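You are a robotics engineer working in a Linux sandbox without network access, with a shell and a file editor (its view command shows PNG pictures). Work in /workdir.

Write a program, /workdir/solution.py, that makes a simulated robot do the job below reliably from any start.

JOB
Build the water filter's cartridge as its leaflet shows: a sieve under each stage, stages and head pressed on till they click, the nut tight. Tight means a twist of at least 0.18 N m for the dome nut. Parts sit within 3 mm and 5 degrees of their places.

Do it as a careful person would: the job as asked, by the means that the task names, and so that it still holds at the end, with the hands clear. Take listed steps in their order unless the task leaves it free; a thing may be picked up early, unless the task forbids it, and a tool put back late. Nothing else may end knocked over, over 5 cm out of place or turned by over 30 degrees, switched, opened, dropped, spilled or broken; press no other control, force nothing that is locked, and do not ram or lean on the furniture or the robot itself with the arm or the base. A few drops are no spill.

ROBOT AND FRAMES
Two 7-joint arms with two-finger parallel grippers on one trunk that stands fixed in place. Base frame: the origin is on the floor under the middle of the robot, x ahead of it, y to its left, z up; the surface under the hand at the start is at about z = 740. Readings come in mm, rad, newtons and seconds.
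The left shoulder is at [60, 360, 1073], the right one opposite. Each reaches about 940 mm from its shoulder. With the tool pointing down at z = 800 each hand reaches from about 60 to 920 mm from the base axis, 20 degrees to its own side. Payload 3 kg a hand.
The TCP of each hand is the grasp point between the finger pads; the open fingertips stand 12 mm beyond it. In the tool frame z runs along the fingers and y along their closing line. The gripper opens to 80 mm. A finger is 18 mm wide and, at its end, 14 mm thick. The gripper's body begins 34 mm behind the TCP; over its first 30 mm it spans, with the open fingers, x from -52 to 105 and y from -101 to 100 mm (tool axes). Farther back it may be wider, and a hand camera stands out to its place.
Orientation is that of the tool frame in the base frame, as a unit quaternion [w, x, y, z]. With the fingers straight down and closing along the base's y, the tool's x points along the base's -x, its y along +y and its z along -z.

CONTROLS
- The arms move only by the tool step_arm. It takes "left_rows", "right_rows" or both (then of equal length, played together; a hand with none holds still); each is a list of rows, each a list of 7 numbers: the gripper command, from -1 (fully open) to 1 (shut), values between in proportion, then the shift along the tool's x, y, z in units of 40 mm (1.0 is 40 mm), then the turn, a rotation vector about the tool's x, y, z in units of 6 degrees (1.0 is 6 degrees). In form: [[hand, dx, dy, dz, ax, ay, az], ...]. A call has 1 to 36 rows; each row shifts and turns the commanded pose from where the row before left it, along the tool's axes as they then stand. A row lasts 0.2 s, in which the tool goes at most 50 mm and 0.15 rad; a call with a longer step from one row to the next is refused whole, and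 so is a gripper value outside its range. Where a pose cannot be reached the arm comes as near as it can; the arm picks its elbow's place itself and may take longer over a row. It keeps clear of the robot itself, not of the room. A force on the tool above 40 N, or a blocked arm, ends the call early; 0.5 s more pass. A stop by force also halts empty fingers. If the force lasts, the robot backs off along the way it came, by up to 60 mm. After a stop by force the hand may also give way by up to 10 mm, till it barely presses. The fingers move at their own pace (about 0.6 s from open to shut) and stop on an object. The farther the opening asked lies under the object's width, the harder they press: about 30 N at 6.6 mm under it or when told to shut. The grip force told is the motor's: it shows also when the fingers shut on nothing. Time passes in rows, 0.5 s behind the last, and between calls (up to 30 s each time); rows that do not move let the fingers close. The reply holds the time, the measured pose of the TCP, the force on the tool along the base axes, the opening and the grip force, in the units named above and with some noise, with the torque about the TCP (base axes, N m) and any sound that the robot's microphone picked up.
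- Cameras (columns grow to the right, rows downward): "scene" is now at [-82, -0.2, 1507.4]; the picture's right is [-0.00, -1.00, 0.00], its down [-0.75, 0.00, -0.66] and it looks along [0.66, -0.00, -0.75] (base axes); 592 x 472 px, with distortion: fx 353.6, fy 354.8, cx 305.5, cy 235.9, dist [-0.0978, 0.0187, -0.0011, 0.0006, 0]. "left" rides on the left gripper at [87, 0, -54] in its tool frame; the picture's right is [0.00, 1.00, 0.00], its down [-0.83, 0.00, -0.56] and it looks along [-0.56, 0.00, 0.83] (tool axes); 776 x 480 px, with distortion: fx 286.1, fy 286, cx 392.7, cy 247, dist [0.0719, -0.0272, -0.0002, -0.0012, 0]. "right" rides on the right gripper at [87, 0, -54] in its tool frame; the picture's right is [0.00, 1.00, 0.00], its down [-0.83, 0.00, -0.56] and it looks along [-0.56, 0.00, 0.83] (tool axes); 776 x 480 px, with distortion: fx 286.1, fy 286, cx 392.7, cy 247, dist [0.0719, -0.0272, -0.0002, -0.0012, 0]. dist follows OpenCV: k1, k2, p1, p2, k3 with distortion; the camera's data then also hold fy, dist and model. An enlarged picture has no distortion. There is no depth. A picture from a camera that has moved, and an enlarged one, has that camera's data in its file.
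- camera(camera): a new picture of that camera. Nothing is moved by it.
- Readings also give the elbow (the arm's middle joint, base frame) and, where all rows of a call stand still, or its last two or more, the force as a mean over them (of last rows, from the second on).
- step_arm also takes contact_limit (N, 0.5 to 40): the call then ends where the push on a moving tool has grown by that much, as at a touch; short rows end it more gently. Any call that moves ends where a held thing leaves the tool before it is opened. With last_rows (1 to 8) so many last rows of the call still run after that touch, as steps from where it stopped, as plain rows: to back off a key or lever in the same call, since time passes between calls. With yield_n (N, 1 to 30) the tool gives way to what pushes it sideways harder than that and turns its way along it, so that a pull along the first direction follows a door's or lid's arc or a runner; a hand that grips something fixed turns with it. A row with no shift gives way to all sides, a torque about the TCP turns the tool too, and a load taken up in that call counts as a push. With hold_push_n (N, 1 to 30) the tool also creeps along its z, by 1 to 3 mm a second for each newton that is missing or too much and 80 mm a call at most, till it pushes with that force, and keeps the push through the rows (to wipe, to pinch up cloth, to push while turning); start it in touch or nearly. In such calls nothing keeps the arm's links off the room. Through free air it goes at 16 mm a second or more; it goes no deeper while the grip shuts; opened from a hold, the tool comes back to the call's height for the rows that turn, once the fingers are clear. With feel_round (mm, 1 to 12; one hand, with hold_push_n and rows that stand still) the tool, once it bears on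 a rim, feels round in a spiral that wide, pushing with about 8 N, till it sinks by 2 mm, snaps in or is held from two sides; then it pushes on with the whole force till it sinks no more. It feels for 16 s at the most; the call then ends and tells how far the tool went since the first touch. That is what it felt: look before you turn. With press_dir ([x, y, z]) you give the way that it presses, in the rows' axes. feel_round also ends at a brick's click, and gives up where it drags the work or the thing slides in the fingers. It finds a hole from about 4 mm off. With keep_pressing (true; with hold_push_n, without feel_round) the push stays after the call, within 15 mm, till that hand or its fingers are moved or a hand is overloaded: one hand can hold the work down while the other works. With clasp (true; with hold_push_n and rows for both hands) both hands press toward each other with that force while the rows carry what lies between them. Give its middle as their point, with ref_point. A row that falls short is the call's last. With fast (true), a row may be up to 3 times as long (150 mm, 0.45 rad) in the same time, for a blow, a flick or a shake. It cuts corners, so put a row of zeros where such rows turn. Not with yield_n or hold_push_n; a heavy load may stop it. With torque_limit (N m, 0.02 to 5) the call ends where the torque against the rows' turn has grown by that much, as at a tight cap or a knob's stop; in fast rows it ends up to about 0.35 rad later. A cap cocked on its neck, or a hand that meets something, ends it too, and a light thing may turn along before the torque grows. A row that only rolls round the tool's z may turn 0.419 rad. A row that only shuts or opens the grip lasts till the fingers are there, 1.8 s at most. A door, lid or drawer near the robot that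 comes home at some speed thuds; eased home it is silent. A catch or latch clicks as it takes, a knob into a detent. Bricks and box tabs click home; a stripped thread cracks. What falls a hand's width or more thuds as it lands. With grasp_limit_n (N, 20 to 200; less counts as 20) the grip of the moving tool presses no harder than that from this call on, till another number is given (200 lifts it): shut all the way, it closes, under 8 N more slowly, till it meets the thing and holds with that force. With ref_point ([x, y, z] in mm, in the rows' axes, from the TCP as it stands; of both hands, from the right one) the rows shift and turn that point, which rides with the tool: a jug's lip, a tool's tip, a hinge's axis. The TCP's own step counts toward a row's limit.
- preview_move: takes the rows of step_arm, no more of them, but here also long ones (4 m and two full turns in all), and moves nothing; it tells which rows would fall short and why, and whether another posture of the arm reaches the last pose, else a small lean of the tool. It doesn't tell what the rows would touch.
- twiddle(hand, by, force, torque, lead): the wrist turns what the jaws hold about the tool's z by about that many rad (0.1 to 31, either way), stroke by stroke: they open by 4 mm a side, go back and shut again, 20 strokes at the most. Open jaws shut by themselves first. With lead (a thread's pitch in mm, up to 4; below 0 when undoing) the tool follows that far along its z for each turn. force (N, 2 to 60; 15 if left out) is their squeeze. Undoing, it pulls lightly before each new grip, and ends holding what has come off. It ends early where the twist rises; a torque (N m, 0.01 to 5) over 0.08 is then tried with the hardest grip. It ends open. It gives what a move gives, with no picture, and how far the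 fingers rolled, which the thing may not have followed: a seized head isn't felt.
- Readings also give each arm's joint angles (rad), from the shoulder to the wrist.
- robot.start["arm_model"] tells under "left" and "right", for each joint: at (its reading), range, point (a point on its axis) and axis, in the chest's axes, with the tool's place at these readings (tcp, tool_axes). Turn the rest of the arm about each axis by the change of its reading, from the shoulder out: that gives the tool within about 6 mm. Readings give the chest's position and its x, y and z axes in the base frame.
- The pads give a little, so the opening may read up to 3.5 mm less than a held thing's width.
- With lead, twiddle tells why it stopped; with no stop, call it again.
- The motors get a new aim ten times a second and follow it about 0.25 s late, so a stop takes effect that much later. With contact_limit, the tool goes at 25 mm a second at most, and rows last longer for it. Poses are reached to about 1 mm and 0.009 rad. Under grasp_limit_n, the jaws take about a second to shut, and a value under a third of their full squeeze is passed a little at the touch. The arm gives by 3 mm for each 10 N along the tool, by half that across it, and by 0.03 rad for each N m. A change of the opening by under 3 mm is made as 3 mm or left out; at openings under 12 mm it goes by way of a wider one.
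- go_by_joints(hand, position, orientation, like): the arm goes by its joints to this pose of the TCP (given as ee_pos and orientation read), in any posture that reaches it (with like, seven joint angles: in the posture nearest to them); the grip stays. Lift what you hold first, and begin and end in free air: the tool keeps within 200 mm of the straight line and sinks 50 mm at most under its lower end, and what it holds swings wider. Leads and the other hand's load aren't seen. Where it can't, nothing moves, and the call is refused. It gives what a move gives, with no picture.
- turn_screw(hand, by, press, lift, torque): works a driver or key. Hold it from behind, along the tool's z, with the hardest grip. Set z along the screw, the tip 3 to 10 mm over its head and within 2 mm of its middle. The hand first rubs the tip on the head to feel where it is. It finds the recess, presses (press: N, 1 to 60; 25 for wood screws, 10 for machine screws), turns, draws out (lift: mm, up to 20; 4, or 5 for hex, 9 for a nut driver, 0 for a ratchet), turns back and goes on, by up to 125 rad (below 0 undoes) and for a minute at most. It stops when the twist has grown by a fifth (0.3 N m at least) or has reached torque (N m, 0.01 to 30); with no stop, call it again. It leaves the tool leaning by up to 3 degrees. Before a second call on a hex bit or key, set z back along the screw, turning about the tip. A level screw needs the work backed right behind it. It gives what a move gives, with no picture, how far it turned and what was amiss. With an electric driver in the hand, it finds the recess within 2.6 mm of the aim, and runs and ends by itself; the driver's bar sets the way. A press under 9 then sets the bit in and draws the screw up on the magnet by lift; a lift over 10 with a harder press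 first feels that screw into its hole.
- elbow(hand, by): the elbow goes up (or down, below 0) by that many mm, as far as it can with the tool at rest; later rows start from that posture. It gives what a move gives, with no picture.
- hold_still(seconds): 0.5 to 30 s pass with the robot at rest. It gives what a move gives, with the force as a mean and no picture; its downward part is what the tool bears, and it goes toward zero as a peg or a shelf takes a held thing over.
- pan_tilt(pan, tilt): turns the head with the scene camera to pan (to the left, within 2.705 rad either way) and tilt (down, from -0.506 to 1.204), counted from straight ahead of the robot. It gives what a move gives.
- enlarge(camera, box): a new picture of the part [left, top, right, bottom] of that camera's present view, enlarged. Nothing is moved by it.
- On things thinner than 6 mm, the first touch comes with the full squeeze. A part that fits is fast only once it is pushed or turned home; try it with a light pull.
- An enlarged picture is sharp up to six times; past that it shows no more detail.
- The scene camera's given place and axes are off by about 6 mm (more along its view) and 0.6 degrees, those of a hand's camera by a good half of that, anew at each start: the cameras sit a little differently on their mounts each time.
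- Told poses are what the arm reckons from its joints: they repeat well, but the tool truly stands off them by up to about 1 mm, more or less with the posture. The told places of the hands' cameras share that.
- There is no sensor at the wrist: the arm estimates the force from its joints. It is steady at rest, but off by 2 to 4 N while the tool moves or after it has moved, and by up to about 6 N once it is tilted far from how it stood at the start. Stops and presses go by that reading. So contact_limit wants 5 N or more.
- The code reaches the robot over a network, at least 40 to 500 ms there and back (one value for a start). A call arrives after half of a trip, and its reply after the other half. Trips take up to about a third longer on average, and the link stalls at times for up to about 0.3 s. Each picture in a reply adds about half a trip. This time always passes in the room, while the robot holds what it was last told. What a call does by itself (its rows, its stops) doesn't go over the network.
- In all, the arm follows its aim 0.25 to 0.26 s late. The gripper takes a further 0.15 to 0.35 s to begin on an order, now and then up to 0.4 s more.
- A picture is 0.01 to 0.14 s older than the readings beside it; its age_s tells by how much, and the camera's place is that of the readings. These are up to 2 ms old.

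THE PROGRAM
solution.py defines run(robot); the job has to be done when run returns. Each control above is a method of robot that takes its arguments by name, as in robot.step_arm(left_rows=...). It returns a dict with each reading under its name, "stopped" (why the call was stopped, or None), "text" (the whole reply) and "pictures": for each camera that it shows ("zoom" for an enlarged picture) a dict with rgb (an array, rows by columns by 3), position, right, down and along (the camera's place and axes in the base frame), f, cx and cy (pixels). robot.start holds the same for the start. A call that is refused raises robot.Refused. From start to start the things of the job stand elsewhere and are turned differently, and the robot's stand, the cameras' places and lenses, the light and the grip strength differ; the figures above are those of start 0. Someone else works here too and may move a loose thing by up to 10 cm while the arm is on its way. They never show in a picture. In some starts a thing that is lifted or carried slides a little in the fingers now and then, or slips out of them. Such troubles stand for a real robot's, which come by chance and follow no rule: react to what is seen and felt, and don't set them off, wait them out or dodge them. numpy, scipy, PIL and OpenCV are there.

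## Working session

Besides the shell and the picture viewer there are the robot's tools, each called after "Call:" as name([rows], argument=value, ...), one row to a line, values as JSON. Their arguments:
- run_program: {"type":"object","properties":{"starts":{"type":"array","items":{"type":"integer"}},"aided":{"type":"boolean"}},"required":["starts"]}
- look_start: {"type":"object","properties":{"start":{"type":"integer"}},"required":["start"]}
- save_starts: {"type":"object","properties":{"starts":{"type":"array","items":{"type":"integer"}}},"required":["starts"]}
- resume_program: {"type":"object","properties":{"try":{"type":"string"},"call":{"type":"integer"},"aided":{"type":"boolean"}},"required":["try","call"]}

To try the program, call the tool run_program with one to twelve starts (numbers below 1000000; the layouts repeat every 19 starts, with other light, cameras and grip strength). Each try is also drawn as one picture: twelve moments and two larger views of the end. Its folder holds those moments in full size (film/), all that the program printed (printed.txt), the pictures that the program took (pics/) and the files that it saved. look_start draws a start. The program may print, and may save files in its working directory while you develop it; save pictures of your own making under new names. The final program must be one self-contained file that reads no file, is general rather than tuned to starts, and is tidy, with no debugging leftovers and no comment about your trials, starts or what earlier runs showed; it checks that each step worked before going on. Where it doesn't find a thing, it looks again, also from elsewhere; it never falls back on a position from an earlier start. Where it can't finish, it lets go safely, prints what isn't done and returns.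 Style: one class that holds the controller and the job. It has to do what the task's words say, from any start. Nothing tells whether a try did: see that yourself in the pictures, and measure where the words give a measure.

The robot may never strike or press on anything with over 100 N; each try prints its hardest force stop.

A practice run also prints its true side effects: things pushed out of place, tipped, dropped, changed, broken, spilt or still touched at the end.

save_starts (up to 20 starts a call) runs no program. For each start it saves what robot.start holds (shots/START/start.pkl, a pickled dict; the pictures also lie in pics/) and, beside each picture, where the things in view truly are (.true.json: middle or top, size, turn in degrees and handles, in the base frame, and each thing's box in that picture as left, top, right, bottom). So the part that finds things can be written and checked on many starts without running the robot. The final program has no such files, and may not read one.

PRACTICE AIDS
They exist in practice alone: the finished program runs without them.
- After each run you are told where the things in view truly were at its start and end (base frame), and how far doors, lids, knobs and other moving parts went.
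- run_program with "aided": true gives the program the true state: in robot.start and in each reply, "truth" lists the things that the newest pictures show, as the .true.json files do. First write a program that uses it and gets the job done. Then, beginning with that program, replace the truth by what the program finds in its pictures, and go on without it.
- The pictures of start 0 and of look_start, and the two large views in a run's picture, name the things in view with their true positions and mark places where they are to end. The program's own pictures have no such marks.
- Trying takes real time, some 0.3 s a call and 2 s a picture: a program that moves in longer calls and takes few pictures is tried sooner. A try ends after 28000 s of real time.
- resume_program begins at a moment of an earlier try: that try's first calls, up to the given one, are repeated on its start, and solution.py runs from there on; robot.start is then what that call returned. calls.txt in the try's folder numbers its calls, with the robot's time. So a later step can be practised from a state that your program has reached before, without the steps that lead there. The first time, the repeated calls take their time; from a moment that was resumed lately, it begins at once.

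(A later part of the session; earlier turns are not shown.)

Call:
run_program(starts=[4012,4013,4014,4015,4016,4017,4018,4019,4020,4021,4022,4023])

```text
start 4012: the program ran to its end; ended at 1134 s after 582 calls; force stops 0; side effects: none; picture: runs/040_start4012/film.png
truly, at the start (base frame, mm): sieve disc middle [641.0, 162.0, 758.0], turned -88.0 degrees; sieve disc middle [643.0, 237.0, 758.0], turned -176.0 degrees; sieve disc middle [500.0, 190.0, 757.0], turned -119.0 degrees; sieve disc middle [599.0, 335.0, 758.0], turned -33.0 degrees; rubber seal middle [572.0, -101.0, 762.0], turned -88.0 degrees; ceramic dome middle [646.0, -188.0, 774.0], turned -88.0 degrees; clay bead stage middle [728.0, -335.0, 763.0], turned 122.0 degrees; sand stage middle [776.0, -79.0, 775.0], turned -4.0 degrees; zeolite stage middle [632.0, -280.0, 775.0], turned -5.0 degrees; carbon stage middle [733.0, 154.0, 775.0], turned -91.0 degrees; cartridge head middle [482.0, -165.0, 760.0], turned 6.0 degrees; dome nut middle [743.0, -156.0, 762.0], turned -135.0 degrees; mineral stone cage middle [651.0, 38.0, 784.0], turned -88.0 degrees; filter parts board middle [651.0, 38.0, 750.0], turned -88.0 degrees
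truly, at the end (base frame, mm): sieve disc middle [662.0, 44.0, 808.0], turned -63.0 degrees; sieve disc middle [663.0, 44.0, 844.0], turned 170.0 degrees; sieve disc middle [662.0, 44.0, 879.0], turned 27.0 degrees; sieve disc middle [662.0, 44.0, 914.0], turned -66.0 degrees; rubber seal middle [663.0, 44.0, 974.0], turned -67.0 degrees; ceramic dome middle [663.0, 44.0, 999.0], turned -83.0 degrees; clay bead stage middle [663.0, 44.0, 829.0], turned 156.0 degrees; sand stage middle [663.0, 44.0, 864.0], turned 15.0 degrees; zeolite stage middle [663.0, 44.0, 899.0], turned -2.0 degrees; carbon stage middle [663.0, 44.0, 934.0], turned -134.0 degrees; cartridge head middle [663.0, 44.0, 988.0], turned -104.0 degrees; dome nut middle [663.0, 44.0, 1032.0], turned -78.0 degrees
Setback: the head is not where it was.
Setback: the head left the hand.
The cartridge is built.

start 4013: the program ran to its end; ended at 922 s after 494 calls; force stops 0; side effects: none; picture: runs/040_start4013/film.png
truly, at the start (base frame, mm): sieve disc middle [650.0, 60.0, 758.0], turned -94.0 degrees; sieve disc middle [652.0, 146.0, 758.0], turned -94.0 degrees; sieve disc middle [397.0, 16.0, 747.0], turned -171.0 degrees; sieve disc middle [543.0, 201.0, 758.0], turned 153.0 degrees; rubber seal middle [550.0, -193.0, 762.0], turned -94.0 degrees; ceramic dome middle [727.0, -444.0, 762.0], turned -82.0 degrees; clay bead stage middle [591.0, -352.0, 775.0], turned -49.0 degrees; sand stage middle [779.0, -34.0, 775.0], turned -2.0 degrees; zeolite stage middle [722.0, -198.0, 775.0], turned -143.0 degrees; carbon stage middle [735.0, 139.0, 775.0], turned -100.0 degrees; cartridge head middle [389.0, -287.0, 760.0], turned 76.0 degrees; dome nut middle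 [456.0, -288.0, 748.0], turned -138.0 degrees; mineral stone cage middle [646.0, -65.0, 784.0], turned -94.0 degrees; filter cartridge leaflet middle [896.0, -334.0, 873.0], turned -96.0 degrees; filter parts board middle [646.0, -65.0, 750.0], turned -94.0 degrees; syrup stand leaflet middle [936.0, 139.0, 873.0], turned -94.0 degrees
truly, at the end (base frame, mm): sieve disc middle [649.0, -63.0, 808.0], turned -42.0 degrees; sieve disc middle [649.0, -64.0, 844.0], turned -91.0 degrees; sieve disc middle [650.0, -64.0, 914.0], turned 131.0 degrees; rubber seal middle [649.0, -63.0, 974.0], turned -87.0 degrees; ceramic dome middle [649.0, -64.0, 999.0], turned -42.0 degrees; clay bead stage middle [649.0, -64.0, 829.0], turned -22.0 degrees; sand stage middle [649.0, -64.0, 864.0], turned 54.0 degrees; zeolite stage middle [649.0, -64.0, 899.0], turned -117.0 degrees; carbon stage middle [649.0, -64.0, 934.0], turned -121.0 degrees; cartridge head middle [649.0, -64.0, 988.0], turned 166.0 degrees; dome nut middle [649.0, -64.0, 1032.0], turned -65.0 degrees
Setback: the sieve left the hand.
The cartridge is built.

start 4014: the program ran to its end; ended at 921 s after 454 calls; force stops 0; side effects: none; picture: runs/040_start4014/film.png
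truly, at the start (base frame, mm): sieve disc middle [516.0, 161.0, 758.0], turned -96.0 degrees; sieve disc middle [610.0, 197.0, 758.0], turned 97.0 degrees; sieve disc middle [366.0, 139.0, 747.0], turned -82.0 degrees; sieve disc middle [626.0, 374.0, 747.0], turned 2.0 degrees; rubber seal middle [522.0, -124.0, 762.0], turned -91.0 degrees; ceramic dome middle [604.0, -359.0, 768.0], turned -9.0 degrees; clay bead stage middle [494.0, -264.0, 775.0], turned -149.0 degrees; sand stage middle [529.0, 252.0, 775.0], turned 102.0 degrees; zeolite stage middle [737.0, -145.0, 775.0], turned 173.0 degrees; carbon stage middle [690.0, 288.0, 775.0], turned -91.0 degrees; cartridge head middle [607.0, -116.0, 793.0], turned -91.0 degrees; dome nut middle [673.0, -366.0, 750.0], turned 116.0 degrees; mineral stone cage middle [609.0, 9.0, 784.0], turned -91.0 degrees; filter parts board middle [609.0, 9.0, 750.0], turned -91.0 degrees; syrup stand leaflet middle [888.0, 229.0, 873.0], turned -91.0 degrees
truly, at the end (base frame, mm): sieve disc middle [610.0, 9.0, 808.0], turned -68.0 degrees; sieve disc middle [611.0, 9.0, 844.0], turned 64.0 degrees; sieve disc middle [611.0, 9.0, 914.0], turned 28.0 degrees; ceramic dome middle [610.0, 10.0, 999.0], turned 25.0 degrees; clay bead stage middle [611.0, 9.0, 829.0], turned -130.0 degrees; sand stage middle [611.0, 9.0, 864.0], turned 83.0 degrees; zeolite stage middle [611.0, 9.0, 899.0], turned -169.0 degrees; carbon stage middle [611.0, 9.0, 934.0], turned -124.0 degrees; cartridge head middle [611.0, 9.0, 988.0], turned -102.0 degrees; dome nut middle [611.0, 9.0, 1032.0], turned -59.0 degrees
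The cartridge is built.

start 4015: the program ran to its end; ended at 909 s after 516 calls; force stops 0; side effects: none; picture: runs/040_start4015/film.png
truly, at the start (base frame, mm): sieve disc middle [635.0, 87.0, 758.0], turned -92.0 degrees; sieve disc middle [634.0, 172.0, 758.0], turned -92.0 degrees; sieve disc middle [507.0, 143.0, 758.0], turned 15.0 degrees; sieve disc middle [531.0, 238.0, 758.0], turned -138.0 degrees; rubber seal middle [545.0, -170.0, 762.0], turned -92.0 degrees; ceramic dome middle [760.0, -131.0, 774.0], turned -159.0 degrees; clay bead stage middle [743.0, -317.0, 775.0], turned 120.0 degrees; sand stage middle [736.0, 75.0, 775.0], turned 69.0 degrees; zeolite stage middle [645.0, -260.0, 775.0], turned -95.0 degrees; carbon stage middle [738.0, 274.0, 775.0], turned -27.0 degrees; cartridge head middle [630.0, -163.0, 793.0], turned -92.0 degrees; dome nut middle [491.0, -306.0, 762.0], turned 121.0 degrees; mineral stone cage middle [635.0, -38.0, 784.0], turned -92.0 degrees; filter parts board middle [635.0, -38.0, 750.0], turned -92.0 degrees; filter cartridge leaflet middle [900.0, -274.0, 873.0], turned -92.0 degrees
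truly, at the end (base frame, mm): sieve disc middle [637.0, -38.0, 879.0], turned -64.0 degrees; sieve disc middle [638.0, -39.0, 808.0], turned -111.0 degrees; sieve disc middle [638.0, -38.0, 844.0], turned 11.0 degrees; sieve disc middle [637.0, -40.0, 914.0], turned -160.0 degrees; rubber seal middle [638.0, -38.0, 974.0], turned -86.0 degrees; ceramic dome middle [637.0, -38.0, 999.0], turned -145.0 degrees; clay bead stage middle [638.0, -38.0, 829.0], turned 150.0 degrees; sand stage middle [638.0, -38.0, 864.0], turned 107.0 degrees; zeolite stage middle [638.0, -38.0, 899.0], turned -112.0 degrees; carbon stage middle [638.0, -38.0, 934.0], turned -63.0 degrees; cartridge head middle [638.0, -38.0, 988.0], turned -109.0 degrees; dome nut middle [638.0, -38.0, 1032.0], turned -63.0 degrees
Setback: the sand stage left the hand.
The cartridge is built.

start 4016: the program ran to its end; ended at 920 s after 454 calls; force stops 0; side effects: none; picture: runs/040_start4016/film.png
truly, at the start (base frame, mm): sieve disc middle [524.0, 148.0, 758.0], turned -13.0 degrees; sieve disc middle [622.0, 167.0, 758.0], turned -85.0 degrees; sieve disc middle [430.0, -194.0, 747.0], turned -108.0 degrees; sieve disc middle [700.0, 359.0, 747.0], turned 158.0 degrees; rubber seal middle [579.0, -183.0, 762.0], turned -85.0 degrees; ceramic dome middle [659.0, -399.0, 770.0], turned 146.0 degrees; clay bead stage middle [810.0, -310.0, 775.0], turned 94.0 degrees; sand stage middle [762.0, 133.0, 775.0], turned -54.0 degrees; zeolite stage middle [774.0, -103.0, 775.0], turned -150.0 degrees; carbon stage middle [732.0, 246.0, 775.0], turned 42.0 degrees; cartridge head middle [663.0, -165.0, 793.0], turned -85.0 degrees; dome nut middle [717.0, -257.0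, 762.0], turned 149.0 degrees; mineral stone cage middle [651.0, -41.0, 784.0], turned -85.0 degrees; filter parts board middle [651.0, -41.0, 750.0], turned -85.0 degrees; filter cartridge leaflet middle [949.0, -247.0, 873.0], turned -85.0 degrees
truly, at the end (base frame, mm): sieve disc middle [658.0, -39.0, 844.0], turned -25.0 degrees; sieve disc middle [657.0, -39.0, 808.0], turned -104.0 degrees; sieve disc middle [658.0, -40.0, 879.0], turned -110.0 degrees; sieve disc middle [657.0, -39.0, 914.0], turned 154.0 degrees; rubber seal middle [659.0, -40.0, 974.0], turned -73.0 degrees; ceramic dome middle [658.0, -40.0, 999.0], turned -105.0 degrees; clay bead stage middle [658.0, -40.0, 829.0], turned 122.0 degrees; sand stage middle [658.0, -40.0, 864.0], turned -74.0 degrees; zeolite stage middle [658.0, -40.0, 899.0], turned -138.0 degrees; carbon stage middle [658.0, -40.0, 934.0], turned 21.0 degrees; cartridge head middle [658.0, -40.0, 988.0], turned -105.0 degrees; dome nut middle [658.0, -40.0, 1032.0], turned -62.0 degrees
The cartridge is built.

start 4017: the program ran to its end; ended at 874 s after 462 calls; force stops 0; side effects: none; picture: runs/040_start4017/film.png
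truly, at the start (base frame, mm): sieve disc middle [465.0, 169.0, 747.0], turned 46.0 degrees; sieve disc middle [585.0, 228.0, 758.0], turned -153.0 degrees; sieve disc middle [659.0, 206.0, 758.0], turned 102.0 degrees; sieve disc middle [606.0, 438.0, 747.0], turned -37.0 degrees; rubber seal middle [596.0, -77.0, 762.0], turned -86.0 degrees; ceramic dome middle [576.0, -206.0, 774.0], turned 7.0 degrees; clay bead stage middle [779.0, -234.0, 775.0], turned -144.0 degrees; sand stage middle [612.0, 329.0, 775.0], turned -139.0 degrees; zeolite stage middle [790.0, 3.0, 775.0], turned -72.0 degrees; carbon stage middle [737.0, 401.0, 775.0], turned -71.0 degrees; cartridge head middle [681.0, -62.0, 793.0], turned -86.0 degrees; dome nut middle [816.0, -136.0, 762.0], turned -171.0 degrees; mineral stone cage middle [673.0, 63.0, 784.0], turned -86.0 degrees; filter parts board middle [673.0, 63.0, 750.0], turned -86.0 degrees
truly, at the end (base frame, mm): sieve disc middle [677.0, 61.0, 879.0], turned 50.0 degrees; sieve disc middle [677.0, 61.0, 844.0], turned 151.0 degrees; sieve disc middle [677.0, 61.0, 808.0], turned 117.0 degrees; sieve disc middle [677.0, 61.0, 914.0], turned -79.0 degrees; rubber seal middle [678.0, 60.0, 974.0], turned -81.0 degrees; ceramic dome middle [676.0, 61.0, 999.0], turned 24.0 degrees; clay bead stage middle [677.0, 61.0, 829.0], turned -124.0 degrees; sand stage middle [677.0, 61.0, 864.0], turned -166.0 degrees; zeolite stage middle [677.0, 61.0, 899.0], turned -65.0 degrees; carbon stage middle [677.0, 61.0, 934.0], turned -98.0 degrees; cartridge head middle [677.0, 61.0, 988.0], turned -72.0 degrees; dome nut middle [677.0, 61.0, 1032.0], turned -61.0 degrees
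The cartridge is built.

start 4018: the program ran to its end; ended at 941 s after 487 calls; force stops 0; side effects: none; picture: runs/040_start4018/film.png
truly, at the start (base frame, mm): sieve disc middle [416.0, -8.0, 747.0], turned 26.0 degrees; sieve disc middle [726.0, 70.0, 758.0], turned 23.0 degrees; sieve disc middle [592.0, 37.0, 758.0], turned -68.0 degrees; sieve disc middle [714.0, 187.0, 758.0], turned 21.0 degrees; rubber seal middle [598.0, -260.0, 762.0], turned -95.0 degrees; ceramic dome middle [564.0, -356.0, 774.0], turned 148.0 degrees; clay bead stage middle [766.0, -510.0, 763.0], turned -24.0 degrees; sand stage middle [812.0, -137.0, 775.0], turned 131.0 degrees; zeolite stage middle [783.0, -260.0, 775.0], turned 126.0 degrees; carbon stage middle [760.0, -24.0, 775.0], turned 65.0 degrees; cartridge head middle [683.0, -257.0, 793.0], turned -95.0 degrees; dome nut middle [767.0, -345.0, 762.0], turned 110.0 degrees; mineral stone cage middle [694.0, -133.0, 784.0], turned -95.0 degrees; syrup stand leaflet middle [986.0, 68.0, 873.0], turned -95.0 degrees; filter parts board middle [694.0, -133.0, 750.0], turned -95.0 degrees
truly, at the end (base frame, mm): sieve disc middle [698.0, -132.0, 844.0], turned -32.0 degrees; sieve disc middle [698.0, -132.0, 808.0], turned -77.0 degrees; sieve disc middle [697.0, -132.0, 914.0], turned -17.0 degrees; rubber seal middle [699.0, -132.0, 974.0], turned -96.0 degrees; ceramic dome middle [698.0, -132.0, 999.0], turned 165.0 degrees; clay bead stage middle [698.0, -132.0, 829.0], turned 10.0 degrees; sand stage middle [698.0, -132.0, 864.0], turned -60.0 degrees; zeolite stage middle [698.0, -132.0, 899.0], turned 115.0 degrees; carbon stage middle [698.0, -132.0, 934.0], turned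 67.0 degrees; cartridge head middle [698.0, -132.0, 988.0], turned -119.0 degrees; dome nut middle [698.0, -132.0, 1032.0], turned -77.0 degrees
The cartridge is built.

start 4019: the program ran to its end; ended at 1201 s after 615 calls; force stops 1, the hardest at 40 N; side effects: none; picture: runs/040_start4019/film.png
truly, at the start (base frame, mm): sieve disc middle [627.0, 139.0, 758.0], turned -90.0 degrees; sieve disc middle [623.0, 224.0, 758.0], turned -90.0 degrees; sieve disc middle [543.0, 169.0, 758.0], turned -90.0 degrees; sieve disc middle [748.0, 128.0, 758.0], turned 94.0 degrees; rubber seal middle [547.0, -121.0, 762.0], turned -90.0 degrees; ceramic dome middle [497.0, -219.0, 774.0], turned -161.0 degrees; clay bead stage middle [588.0, -224.0, 775.0], turned 62.0 degrees; sand stage middle [463.0, 293.0, 763.0], turned -86.0 degrees; zeolite stage middle [748.0, -62.0, 775.0], turned -48.0 degrees; carbon stage middle [595.0, 350.0, 775.0], turned 20.0 degrees; cartridge head middle [632.0, -111.0, 793.0], turned -90.0 degrees; dome nut middle [601.0, -366.0, 748.0], turned -10.0 degrees; mineral stone cage middle [632.0, 14.0, 784.0], turned -90.0 degrees; filter parts board middle [632.0, 14.0, 750.0], turned -90.0 degrees; filter cartridge leaflet middle [910.0, -233.0, 873.0], turned -89.0 degrees
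truly, at the end (base frame, mm): sieve disc middle [631.0, 15.0, 808.0], turned -61.0 degrees; sieve disc middle [632.0, 15.0, 914.0], turned -107.0 degrees; sieve disc middle [632.0, 15.0, 879.0], turned -62.0 degrees; sieve disc middle [632.0, 16.0, 844.0], turned 72.0 degrees; rubber seal middle [633.0, 15.0, 974.0], turned -81.0 degrees; ceramic dome middle [632.0, 16.0, 999.0], turned -146.0 degrees; clay bead stage middle [632.0, 15.0, 829.0], turned 149.0 degrees; sand stage middle [632.0, 15.0, 864.0], turned -103.0 degrees; zeolite stage middle [632.0, 15.0, 899.0], turned -15.0 degrees; carbon stage middle [632.0, 15.0, 934.0], turned 41.0 degrees; cartridge head middle [632.0, 15.0, 988.0], turned -103.0 degrees; dome nut middle [632.0, 15.0, 1032.0], turned -93.0 degrees
Setback: the clay stage left the hand.
Setback: the fingers did not close on the sieve.
Setback: the carbon stage left the hand.
Setback: there is no clear way for the left arm.
The cartridge is built.

start 4020: the program ran to its end; ended at 964 s after 515 calls; force stops 0; side effects: none; picture: runs/040_start4020/film.png
truly, at the start (base frame, mm): sieve disc middle [657.0, 61.0, 758.0], turned -88.0 degrees; sieve disc middle [671.0, 132.0, 758.0], turned -10.0 degrees; sieve disc middle [495.0, 138.0, 747.0], turned -140.0 degrees; sieve disc middle [570.0, 160.0, 758.0], turned 172.0 degrees; rubber seal middle [588.0, -202.0, 762.0], turned -88.0 degrees; ceramic dome middle [785.0, 2.0, 774.0], turned 168.0 degrees; clay bead stage middle [515.0, -283.0, 769.0], turned 106.0 degrees; sand stage middle [804.0, -99.0, 775.0], turned 92.0 degrees; zeolite stage middle [665.0, -383.0, 775.0], turned 78.0 degrees; carbon stage middle [691.0, 263.0, 775.0],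 turned -47.0 degrees; cartridge head middle [673.0, -189.0, 793.0], turned -88.0 degrees; dome nut middle [782.0, -417.0, 753.0], turned 95.0 degrees; mineral stone cage middle [667.0, -64.0, 784.0], turned -88.0 degrees; filter parts board middle [667.0, -64.0, 750.0], turned -88.0 degrees
truly, at the end (base frame, mm): sieve disc middle [668.0, -62.0, 808.0], turned -122.0 degrees; sieve disc middle [669.0, -64.0, 844.0], turned -1.0 degrees; sieve disc middle [669.0, -64.0, 914.0], turned -161.0 degrees; sieve disc middle [669.0, -63.0, 879.0], turned 151.0 degrees; rubber seal middle [670.0, -63.0, 974.0], turned -98.0 degrees; ceramic dome middle [668.0, -64.0, 999.0], turned 173.0 degrees; clay bead stage middle [669.0, -63.0, 829.0], turned 129.0 degrees; sand stage middle [669.0, -63.0, 864.0], turned 155.0 degrees; zeolite stage middle [669.0, -63.0, 899.0], turned 103.0 degrees; carbon stage middle [669.0, -63.0, 934.0], turned -69.0 degrees; cartridge head middle [669.0, -63.0, 988.0], turned -127.0 degrees; dome nut middle [669.0, -63.0, 1032.0], turned -82.0 degrees
Setback: the sand stage is not where it was.
The cartridge is built.

start 4021: the program ran to its end; ended at 957 s after 448 calls; force stops 0; side effects: none; picture: runs/040_start4021/film.png
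truly, at the start (base frame, mm): sieve disc middle [684.0, 38.0, 758.0], turned -96.0 degrees; sieve disc middle [528.0, 76.0, 747.0], turned 133.0 degrees; sieve disc middle [603.0, 76.0, 758.0], turned -96.0 degrees; sieve disc middle [679.0, 239.0, 758.0], turned -164.0 degrees; rubber seal middle [579.0, -213.0, 762.0], turned -96.0 degrees; ceramic dome middle [630.0, -317.0, 774.0], turned -79.0 degrees; clay bead stage middle [524.0, -300.0, 775.0], turned 177.0 degrees; sand stage middle [767.0, 30.0, 775.0], turned -16.0 degrees; zeolite stage middle [789.0, -221.0, 775.0], turned 117.0 degrees; carbon stage middle [774.0, 269.0, 769.0], turned 18.0 degrees; cartridge head middle [665.0, -211.0, 793.0], turned -96.0 degrees; dome nut middle [641.0, -401.0, 762.0], turned 97.0 degrees; mineral stone cage middle [677.0, -87.0, 784.0], turned -96.0 degrees; filter parts board middle [677.0, -87.0, 750.0], turned -96.0 degrees; filter cartridge leaflet middle [927.0, -338.0, 873.0], turned -96.0 degrees; syrup stand leaflet middle [972.0, 110.0, 873.0], turned -96.0 degrees
truly, at the end (base frame, mm): sieve disc middle [679.0, -87.0, 879.0], turned -68.0 degrees; sieve disc middle [679.0, -87.0, 844.0], turned 116.0 degrees; sieve disc middle [679.0, -87.0, 808.0], turned -111.0 degrees; sieve disc middle [678.0, -87.0, 914.0], turned 174.0 degrees; rubber seal middle [679.0, -86.0, 974.0], turned -139.0 degrees; ceramic dome middle [678.0, -86.0, 999.0], turned -32.0 degrees; clay bead stage middle [679.0, -86.0, 829.0], turned -161.0 degrees; sand stage middle [679.0, -86.0, 864.0], turned -53.0 degrees; zeolite stage middle [679.0, -86.0, 899.0], turned 169.0 degrees; carbon stage middle [679.0, -86.0, 934.0], turned 78.0 degrees; cartridge head middle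 [679.0, -86.0, 988.0], turned -121.0 degrees; dome nut middle [679.0, -86.0, 1032.0], turned -71.0 degrees
The cartridge is built.

start 4022: the program ran to its end; ended at 1073 s after 493 calls; force stops 0; side effects: none; picture: runs/040_start4022/film.png
truly, at the start (base frame, mm): sieve disc middle [694.0, 134.0, 758.0], turned -96.0 degrees; sieve disc middle [697.0, 220.0, 758.0], turned -96.0 degrees; sieve disc middle [628.0, 167.0, 758.0], turned -16.0 degrees; sieve disc middle [571.0, 313.0, 757.0], turned 106.0 degrees; rubber seal middle [588.0, -116.0, 762.0], turned -96.0 degrees; ceramic dome middle [807.0, -126.0, 774.0], turned -92.0 degrees; clay bead stage middle [699.0, -357.0, 769.0], turned 60.0 degrees; sand stage middle [668.0, 401.0, 768.0], turned -177.0 degrees; zeolite stage middle [806.0, -2.0, 775.0], turned 170.0 degrees; carbon stage middle [779.0, 339.0, 775.0], turned -83.0 degrees; cartridge head middle [469.0, -116.0, 760.0], turned -175.0 degrees; dome nut middle [620.0, -276.0, 762.0], turned -75.0 degrees; mineral stone cage middle [686.0, 10.0, 784.0], turned -96.0 degrees; filter parts board middle [686.0, 10.0, 750.0], turned -96.0 degrees
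truly, at the end (base frame, mm): sieve disc middle [691.0, 10.0, 808.0], turned -64.0 degrees; sieve disc middle [691.0, 10.0, 879.0], turned -125.0 degrees; sieve disc middle [690.0, 10.0, 844.0], turned -30.0 degrees; sieve disc middle [691.0, 10.0, 914.0], turned -64.0 degrees; rubber seal middle [691.0, 11.0, 974.0], turned -95.0 degrees; ceramic dome middle [691.0, 10.0, 999.0], turned -44.0 degrees; clay bead stage middle [691.0, 10.0, 829.0], turned 7.0 degrees; sand stage middle [691.0, 10.0, 864.0], turned 72.0 degrees; zeolite stage middle [691.0, 10.0, 899.0], turned -161.0 degrees; carbon stage middle [691.0, 10.0, 934.0], turned -112.0 degrees; cartridge head middle [691.0, 10.0, 988.0], turned -162.0 degrees; dome nut middle [691.0, 10.0, 1032.0], turned 131.0 degrees
The cartridge is built.

start 4023: the program ran to its end; ended at 1233 s after 567 calls; force stops 0; side effects: none; picture: runs/040_start4023/film.png
truly, at the start (base frame, mm): sieve disc middle [626.0, 135.0, 758.0], turned -91.0 degrees; sieve disc middle [623.0, 220.0, 758.0], turned -91.0 degrees; sieve disc middle [378.0, 72.0, 747.0], turned -20.0 degrees; sieve disc middle [502.0, 258.0, 758.0], turned -6.0 degrees; rubber seal middle [540.0, -124.0, 762.0], turned -91.0 degrees; ceramic dome middle [595.0, -304.0, 774.0], turned 126.0 degrees; clay bead stage middle [701.0, -305.0, 775.0], turned -151.0 degrees; sand stage middle [730.0, 135.0, 775.0], turned 113.0 degrees; zeolite stage middle [740.0, -193.0, 775.0], turned 34.0 degrees; carbon stage middle [717.0, 397.0, 769.0], turned -167.0 degrees; cartridge head middle [463.0, -133.0, 765.0], turned 40.0 degrees; dome nut middle [678.0, -113.0, 762.0], turned 158.0 degrees; filter cartridge leaflet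 middle [897.0, -216.0, 873.0], turned -93.0 degrees; mineral stone cage middle [628.0, 9.0, 784.0], turned -91.0 degrees; filter parts board middle [628.0, 9.0, 750.0], turned -91.0 degrees; syrup stand leaflet middle [907.0, 228.0, 873.0], turned -91.0 degrees
truly, at the end (base frame, mm): sieve disc middle [634.0, 8.0, 914.0], turned -4.0 degrees; sieve disc middle [634.0, 8.0, 808.0], turned -108.0 degrees; sieve disc middle [634.0, 8.0, 844.0], turned -7.0 degrees; sieve disc middle [635.0, 8.0, 879.0], turned -24.0 degrees; rubber seal middle [635.0, 8.0, 974.0], turned -84.0 degrees; ceramic dome middle [634.0, 9.0, 999.0], turned 158.0 degrees; clay bead stage middle [634.0, 9.0, 829.0], turned -119.0 degrees; sand stage middle [634.0, 9.0, 864.0], turned 96.0 degrees; zeolite stage middle [634.0, 9.0, 899.0], turned 50.0 degrees; carbon stage middle [634.0, 9.0, 934.0], turned -16.0 degrees; cartridge head middle [634.0, 9.0, 988.0], turned -74.0 degrees; dome nut middle [634.0, 9.0, 1032.0], turned -61.0 degrees
Setback: the carbon stage left the hand.
The cartridge is built.
```

```bash
cd /workdir && head -5 runs/040_start4019/calls.txt; grep -n -i -E "stop|force" runs/040_start4019/calls.txt | head -40; ls runs/040_start4013/pics | head -20; cat dev/tiles.py
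```

```text
1 1.7 s step_arm
2 3.8 s step_arm
3 6.1 s step_arm
4 9.0 s step_arm
5 10.2 s hold_still
000_left.json
000_left.png
000_right.json
000_right.png
000_scene.json
000_scene.png
007_zoom.json
007_zoom.png
008_zoom.json
008_zoom.png
009_zoom.json
009_zoom.png
010_zoom.json
010_zoom.png
012_zoom.json
012_zoom.png
013_zoom.json
013_zoom.png
018_zoom.json
018_zoom.png
# tiles.py RUN n n n ... -> /tmp/a.png
import sys,glob,cv2,numpy as np
ims=[]
for a in sys.argv[1:]:
    if 'start' in a: d=sorted(glob.glob(f'/workdir/runs/*{a}'))[-1]; continue
    for n in ([int(a)] if '-' not in a else range(int(a.split('-')[0]),int(a.split('-')[1])+1)):
        s=cv2.imread(f'{d}/sheet{n//48}.jpg'); r,c=divmod(n%48,8); ims.append(s[r*240:r*240+240,c*240:c*240+240])
w=min(len(ims),6); ims+=[0*ims[0]]*(-len(ims)%w)
cv2.imwrite('/tmp/a.png',np.vstack([np.hstack(ims[i:i+w]) for i in range(0,len(ims),w)]))
```

```bash
cd /workdir && grep -n "def " solution.py
```

```text
27:def spigot():
31:def socket(floor, colour):
60:def unit(v):
64:def turn(axis, degrees):
68:def pose(point=(0, 0, 0), rotation=None):
76:def place(frame, points):
80:def local(frame, points):
84:def nudged(frame, step):
89:def raised(frame, height):
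93:def backed(frame, length):
97:def step_between(a, b):
102:def path(stops, stride, bend):
112:def angle(a, b):
116:def swing(a, b):
124:def distance_map(polygon):
132:def look_up(grid, r, z):
138:def ring(r, z, spacing):
146:def between(a, b, spacing):
152:def shape(kind):
163:    def add_crease(points, tangent, before, after, shows):
167:    def add_skin(points, colour):
205:def distance(kind, points):
221:def surface(kind, spacing=20):
235:def in_sight(kind, frame, points, eye, blockers):
245:def outline(kind, frame, eye, blockers=(), thin=1):
269:def pixels(view, points):
275:def sample(view, points, image=None):
282:def in_picture(view, points, margin=3):
287:def match_edges(view, kind, frame, reach):
315:def solve_step(jacobian, found, weights, reach, damping):
328:def fit(view, kind, frame, reaches=COARSE + FINE, fixed=""):
341:def fit_stack(view, stack):
355:def fit_mount(views, cages):
376:def as_view(picture, error, usual_cast=None):
391:def cover(view, solids, margin=0):
418:def tones(rgb):
423:def colour_cast(rgb, usual=None):
438:def colours_at(view, points):
452:def window(view, point, reach, cell):
461:def paint(grid, kind, frame):
473:def likeness(view, kind, frame):
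484:def shows(view, point):
489:def unlike(kind, a, b):
495:def at_height(view, points, height):
501:def gap_under(kind, frame, floor):
507:def grounded(view, kind, frame, floor):
513:def seek(view, kind, guesses, slack, tries, belief=lambda frame: 1):
522:    def slid(frame):
530:    def fitted(start, reaches):
536:    def ranked(finds):
556:def attitudes(kind, step=15):
566:def recognise(view, kind, point, floor, slack=25, hint=()):
571:    def belief(frame):
579:def confirm(view, kind, guesses, fixed="", belief=lambda frame: 1):
590:def levelled(view, found, expected=Z):
602:def plan_of(views, height):
610:def largest_patch(mask, width):
619:def find_table(views):
625:def within(outline, points):
631:def find_board(views, table):
640:def find_leaflet(views, board, side):
653:def strongest_spot(views, table, colour, size):
672:def arm_from(readings, hand):
682:def forward(arm, joints):
694:def follow(arm, joints, poses):
717:def links(arm, joints):
727:def fingers(opening):
738:def hand_points(opening):
745:def clearance(solids, points, room=0):
777:def squared(kind, frame, up=Z):
787:def alike(kind, frame, like):
795:def tool_on(frame, grip, floor):
805:def fetching(tool):
810:def grips_on(kind, frame, play):
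821:def rough_grips_on(kind, frame, play):
832:def bite(kind, in_hand):
849:def heading_of(vector):
853:def wrapped(degrees):
862:    def __init__(self, robot):
887:    def call(self, control, **arguments):
894:    def tool(self, hand):
898:    def joints(self, hand):
901:    def width(self, hand):
904:    def off(self, hand, goal):
909:    def move(self, hand, *stops, stride=40, bend=.14, **limits):
929:    def holds(self, hand):
932:    def glide(self, hand, *stops, **options):
942:    def settle(self, hand, goal, within=.5, **options):
951:    def grip(self, hand, opening):
955:    def let_go(self, hand, opening):
961:    def ground(self):
965:    def floor(self, points):
972:    def on_tower(self, part):
975:    def support(self, part):
980:    def things(self, without=()):
983:    def forget(self, part):
986:    def hand_solids(self, hand):
989:    def arm_solids(self, hand):
993:    def room(self, hand, poses, opening, track=None, touched=(), load=None, spare=0):
1009:    def bearing(self, hand, point):
1012:    def neutral(self, hand, point):
1016:    def works(self, hand, stops, opening, joints=None, **how):
1032:    def ways(self, hand, goal, joints):
1044:    def travel(self, hand, choices, opening=None, **how):
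1063:    def at_rest(self, hand):
1066:    def park(self, hand):
1077:    def look(self, hand, point=None, reach=0, without=()):
1098:    def overview(self, without):
1105:    def lookouts(self, without):
1119:    def map_table(self, views):
1124:    def find_tower(self):
1138:    def calibrate(self, hand, far_view):
1155:    def missing(self):
1161:    def hunt(self, views, colour, size, kinds):
1185:    def drop_gone(self, views):
1192:    def survey(self, needed):
1207:    def take_stock(self, needed):
1212:    def inspect(self, hand, part, slack=14):
1229:    def see_load(self, hand):
1240:        def belief(frame):
1254:    def shift_tower(self, shift):
1258:    def fit_tower(self, hand):
1275:    def see_tower(self, hand):
1281:    def fitted(self, kind):
1284:    def seat(self, kind):
1292:    def headings(self, hand, point, in_hand):
1297:    def fittings(self, hand, kind, in_hand):
1306:    def spots(self, part):
1318:    def set_downs(self, hand, kind, in_hand, opening, spots, tilt):
1332:    def options(self, part, grips):
1354:    def plan(self, part, resorts=RESORTS):
1359:        def can_place(option, tilt):
1385:    def pick(self, part, resorts=RESORTS):
1418:    def set_down(self, hand):
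1438:    def next_part(self, kind):
1446:    def fetch(self, kind):
1459:    def load_pose(self, hand):
1462:    def sink(self, hand, depth, force, stride=2):
1466:    def line_up(self, hand, shift):
1484:    def above(self, hand, seat):
1488:    def enter(self, hand, force, down_to, within):
1499:    def is_seated(self, hand, kind):
1509:    def nearer_hand(self):
1515:    def attitudes_at(self, hand, point, leans, offsets):
1521:    def check_top(self, kind):
1544:    def push_down(self, hand):
1553:    def hold_head(self, hand):
1568:    def twist(self, hand):
1572:    def turn_nut(self, hand, degrees, bend, limit=TIGHT + .05):
1579:    def see_nut(self, hand):
1594:    def get_bearings(self):
1604:    def lay_out(self):
1618:    def lay_in(self, kind):
1628:    def press_on(self, kind):
1640:    def slip_on(self, kind):
1654:    def start_nut(self, kind):
1671:    def tighten(self):
1686:    def stroke(self, hand, degrees, gently):
1700:    def regrip_nut(self, hand):
1705:        def turned(start, end):
1722:    def clear_hands(self):
1733:    def draw_back(self, hand):
1741:    def persist(self, step, *kind):
1761:    def steps(self):
1768:    def build(self):
1777:def run(robot):
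```

```bash
cd /workdir && sed -n 856,1060p solution.py
```

```text
# ---------------------------------------------------------------- the job

class CartridgeBuilder:
    """Drives the robot through the job. A step that goes wrong raises RuntimeError and is tried anew."""

    def __init__(self, robot):
        self.robot, self.now = robot, robot.start
        self.arms = {hand: arm_from(robot.start, hand) for hand in HANDS}
        self.aim = {hand: self.tool(hand) for hand in HANDS}
        self.opening = dict.fromkeys(HANDS, 80)
        self.held = dict.fromkeys(HANDS)
        self.mount = {hand: np.eye(4) for hand in HANDS}
        self.cameras = {}
        self.rest = {}
        for hand, arm in self.arms.items():
            camera = as_view(robot.start["pictures"][hand], np.eye(4))
            self.cameras[hand] = Record(at=np.linalg.inv(self.tool(hand)) @ camera.told, f=camera.f,
                                        cx=camera.cx, cy=camera.cy, size=np.array(camera.rgb.shape[1::-1]))
            home, easy = pose([400, arm.side * 450, 1100], DOWN), np.array([0, 0, 0, 2, 0, 1.1, 0])
            track = follow(arm, easy, path([forward(arm, easy)[0], home], 40, .2))
            self.rest[hand] = Record(tool=home, joints=track[-1])
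        self.table = self.board = None
        self.leaflets, self.stands, self.tower, self.loose = [], [], [], []
        self.tower_lost = True
        self.tried = []
        self.clicks = 0
        self.steady = True

    # ------------------------------------------------------------ controls

    def call(self, control, **arguments):
        reply = getattr(self.robot, control)(**arguments)
        if "left_ee_pos" in reply:
            self.now, self.steady = reply, control == "hold_still"
        self.clicks += str(reply.get("heard")).count("snap")
        return reply

    def tool(self, hand):
        w, x, y, z = self.now[hand + "_orientation"]
        return pose(self.now[hand + "_ee_pos"], Rotation.from_quat([x, y, z, w]).as_matrix())

    def joints(self, hand):
        return np.array(self.now[hand + "_joint angles"], float)

    def width(self, hand):
        return self.now[hand + "_grip_width"]

    def off(self, hand, goal):
        """How far the tool is from a pose, in mm; a turn counts as much as it does 300 mm away."""
        step = step_between(self.tool(hand), goal)
        return max(np.linalg.norm(step[:3]), 300 * np.linalg.norm(step[3:]))

    def move(self, hand, *stops, stride=40, bend=.14, **limits):
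        """Takes the tool along straight lines. Tells whether it stopped short."""
        poses = [self.aim[hand]] + path([self.aim[hand], *stops], stride, bend)
        units = np.r_[[40] * 3, [np.radians(6)] * 3]
        fingers_at = 1 - min(self.opening[hand], 80) / 40
        rows = [[fingers_at, *(step_between(a, b) / units).tolist()] for a, b in zip(poses, poses[1:])]
        for first in range(0, len(rows), 36):
            stopped = self.call("step_arm", **{hand + "_rows": rows[first:first + 36]}, **limits)["stopped"]
            self.aim[hand] = poses[min(first + 36, len(rows))]
            if "left the tool" in stopped if stopped else not limits and self.off(hand, self.aim[hand]) > 12:
                self.call("hold_still", seconds=1)  # the fingers or a slow joint may still be on their way
            if stopped and "row's line" in stopped:
                way = unit((poses[-1] - poses[0])[:3, 3])
                self.aim[hand] = pose(way * (way @ (self.tool(hand) - self.aim[hand])[:3, 3])) @ self.aim[hand]
                return True
            if stopped or self.off(hand, self.aim[hand]) > (30 if limits else 20):
                self.aim[hand] = self.tool(hand)
                return True
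        return False

    def holds(self, hand):
        return bool(self.held[hand]) and self.width(hand) > 2

    def glide(self, hand, *stops, **options):
        """A move that has to arrive, with what the hand holds."""
        short = self.move(hand, *stops, **options)
        if short and not self.now["stopped"] and self.off(hand, stops[-1]) < 60:
            short = self.move(hand, stops[-1], **options)
        if self.held[hand] and not self.holds(hand):
            raise RuntimeError(f"the {self.held[hand].kind} left the hand")
        if short and np.linalg.norm((self.tool(hand) - stops[-1])[:3, 3]) > 3:
            raise RuntimeError(f"the {hand} arm was stopped on its way")

    def settle(self, hand, goal, within=.5, **options):
        """Goes to a pose in free air, and takes up what the arm has drifted by on its long ways."""
        for _ in range(5):
            self.glide(hand, goal, **options)
            miss = (self.tool(hand) - goal)[:3, 3]
            if np.linalg.norm(miss * (1, 1, .4)) < within:
                return
            self.aim[hand] = pose(.8 * miss) @ self.aim[hand]

    def grip(self, hand, opening):
        self.opening[hand] = opening
        self.move(hand, self.aim[hand])

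    def let_go(self, hand, opening):
        self.held[hand] = None
        self.grip(hand, opening)

    # ------------------------------------------------------------ the room, and ways through it

    def ground(self):
        table = ((-2000, -2000, -200), (2000, 2000, 0)), pose(TABLE * Z)
        return [table, self.board, *self.stands] if self.board else [table]

    def floor(self, points):
        """The height of the table or the board under points."""
        if not self.board:
            return np.full(len(points), BOARD)
        box, frame = self.board
        return np.where(distance(box, local(frame, points) * (1, 1, 0)) <= 0, BOARD, TABLE)

    def on_tower(self, part):
        return np.linalg.norm((part.frame - self.tower[0].frame)[:2, 3]) < 55

    def support(self, part):
        """The height of what a part lies on, as a function like floor."""
        lowest = place(part.frame, shape(part.kind).hull)[:, 2].min()
        return (lambda points: lowest) if self.on_tower(part) else self.floor

    def things(self, without=()):
        return [(part.kind, part.frame) for part in self.tower + self.loose if all(part is not p for p in without)]

    def forget(self, part):
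        self.loose = [other for other in self.loose if other is not part]

    def hand_solids(self, hand):
        return [(box, self.tool(hand)) for box in fingers(self.width(hand)) + HAND_BODY]

    def arm_solids(self, hand):
        balls = zip(LINK_RADII, map(pose, links(self.arms[hand], self.joints(hand))))
        return self.hand_solids(hand) + list(balls)

    def room(self, hand, poses, opening, track=None, touched=(), load=None, spare=0):
        """At each pose: how much room is left round the hand, its load and, with a track, the arm.
        The hand may come right up to the touched parts; from other things it keeps spare mm more."""
        points, keep = hand_points(round(opening))
        if load:
            hull = place(load.frame, shape(load.kind).hull)
            points, keep = np.vstack([points, hull]), np.r_[keep, np.full(len(hull), 4)]
        points, bare = np.array([place(tool, points) for tool in poses]), 0 * keep
        others = self.things(touched) + self.leaflets
        if track:
            points = np.hstack([points, [links(self.arms[hand], joints) for joints in track]])
            keep, bare = (np.r_[room, np.add(LINK_RADII, 8)] for room in (keep, bare))
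            others += self.arm_solids(OTHER[hand])
        return np.min([clearance(self.ground(), points, keep), clearance(others, points, keep + spare),
                       clearance([(part.kind, part.frame) for part in touched], points, bare)], 0)

    def bearing(self, hand, point):
        return heading_of(point[:3] - self.arms[hand].points[0])

    def neutral(self, hand, point):
        """The tool pointing down at a point, with the wrist in the middle of its range."""
        return pose(point, turn(Z, self.bearing(hand, point) - 30 * self.arms[hand].side) @ DOWN)

    def works(self, hand, stops, opening, joints=None, **how):
        """The joint angles on the way from stop to stop, for an arm that has come to the first from its
        rest or with these angles; None where it cannot go that way."""
        if self.room(hand, stops[:2], opening, **how).min() < 0:
            return None
        if joints is None:
            start = self.rest[hand]
            middle = self.neutral(hand, (start.tool[:3, 3] + stops[0][:3, 3]) / 2)
            track = follow(self.arms[hand], start.joints, path([start.tool, middle, stops[0]], 90, .3))
            if not track:
                return None
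            joints = track[-1]
        poses = stops[:1] + path(stops, 15, .3)
        track = follow(self.arms[hand], joints, poses)
        return track if track and self.room(hand, poses, opening, track, **how).min() >= 0 else None

    def ways(self, hand, goal, joints):
        """Lists of stops that lead to a goal with about these joint angles, the shortest first."""
        start, now, chance = self.tool(hand), self.joints(hand), np.random.default_rng(0)
        top = max(start[2, 3], goal[2, 3])
        ways = [[goal]] + [[raised(end, top + more - end[2, 3]) for end in (start, goal)] + [goal] for more in (0, 70)]
        swing = [forward(self.arms[hand], now + share * (joints - now))[0] for share in (1 / 3, 2 / 3)]
        for size in np.linspace(20, 220, 120):
            first, last = (raised(backed(end, chance.uniform(0, 60)), chance.uniform(0, size)) for end in (start, goal))
            shifts = size * chance.normal((-.2, 0, .4), .4) + size * chance.normal(0, .2, (2, 3))
            ways.append([first, *(pose(shift) @ stop for shift, stop in zip(shifts, swing)), last, goal])
        return ways[:3] + sorted(ways[3:], key=lambda way: len(path([start] + way, 30, .2)))

    def travel(self, hand, choices, opening=None, **how):
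        """Goes by a clear way to the first stop of one of the choices, such that its other stops can
        follow. Gives that choice."""
        arm, start, load = self.arms[hand], self.tool(hand), self.held[hand]
        opening = self.width(hand) if opening is None else opening
        ends = ((stops, track) for stops in choices if (track := self.works(hand, stops, opening, **how)))
        for stops, (joints, *_) in islice(ends, 6):
            for spare, way in product((12, 0), self.ways(hand, stops[0], joints)):
                poses = [start] + path([start] + way, 25, .2)
                track = follow(arm, self.joints(hand), poses)
                if not track or not self.works(hand, stops, opening, track[-1], **how):
                    continue
                room = self.room(hand, poses, opening, track, load=load, spare=spare)
                if room.min() >= min(0, room[0] - .5, room[-1] - .5):
                    self.opening[hand] = self.opening[hand] if load else opening
                    self.glide(hand, *np.repeat(way, 2, axis=0)[:-1], stride=30 if load else 45)
                    return stops
```

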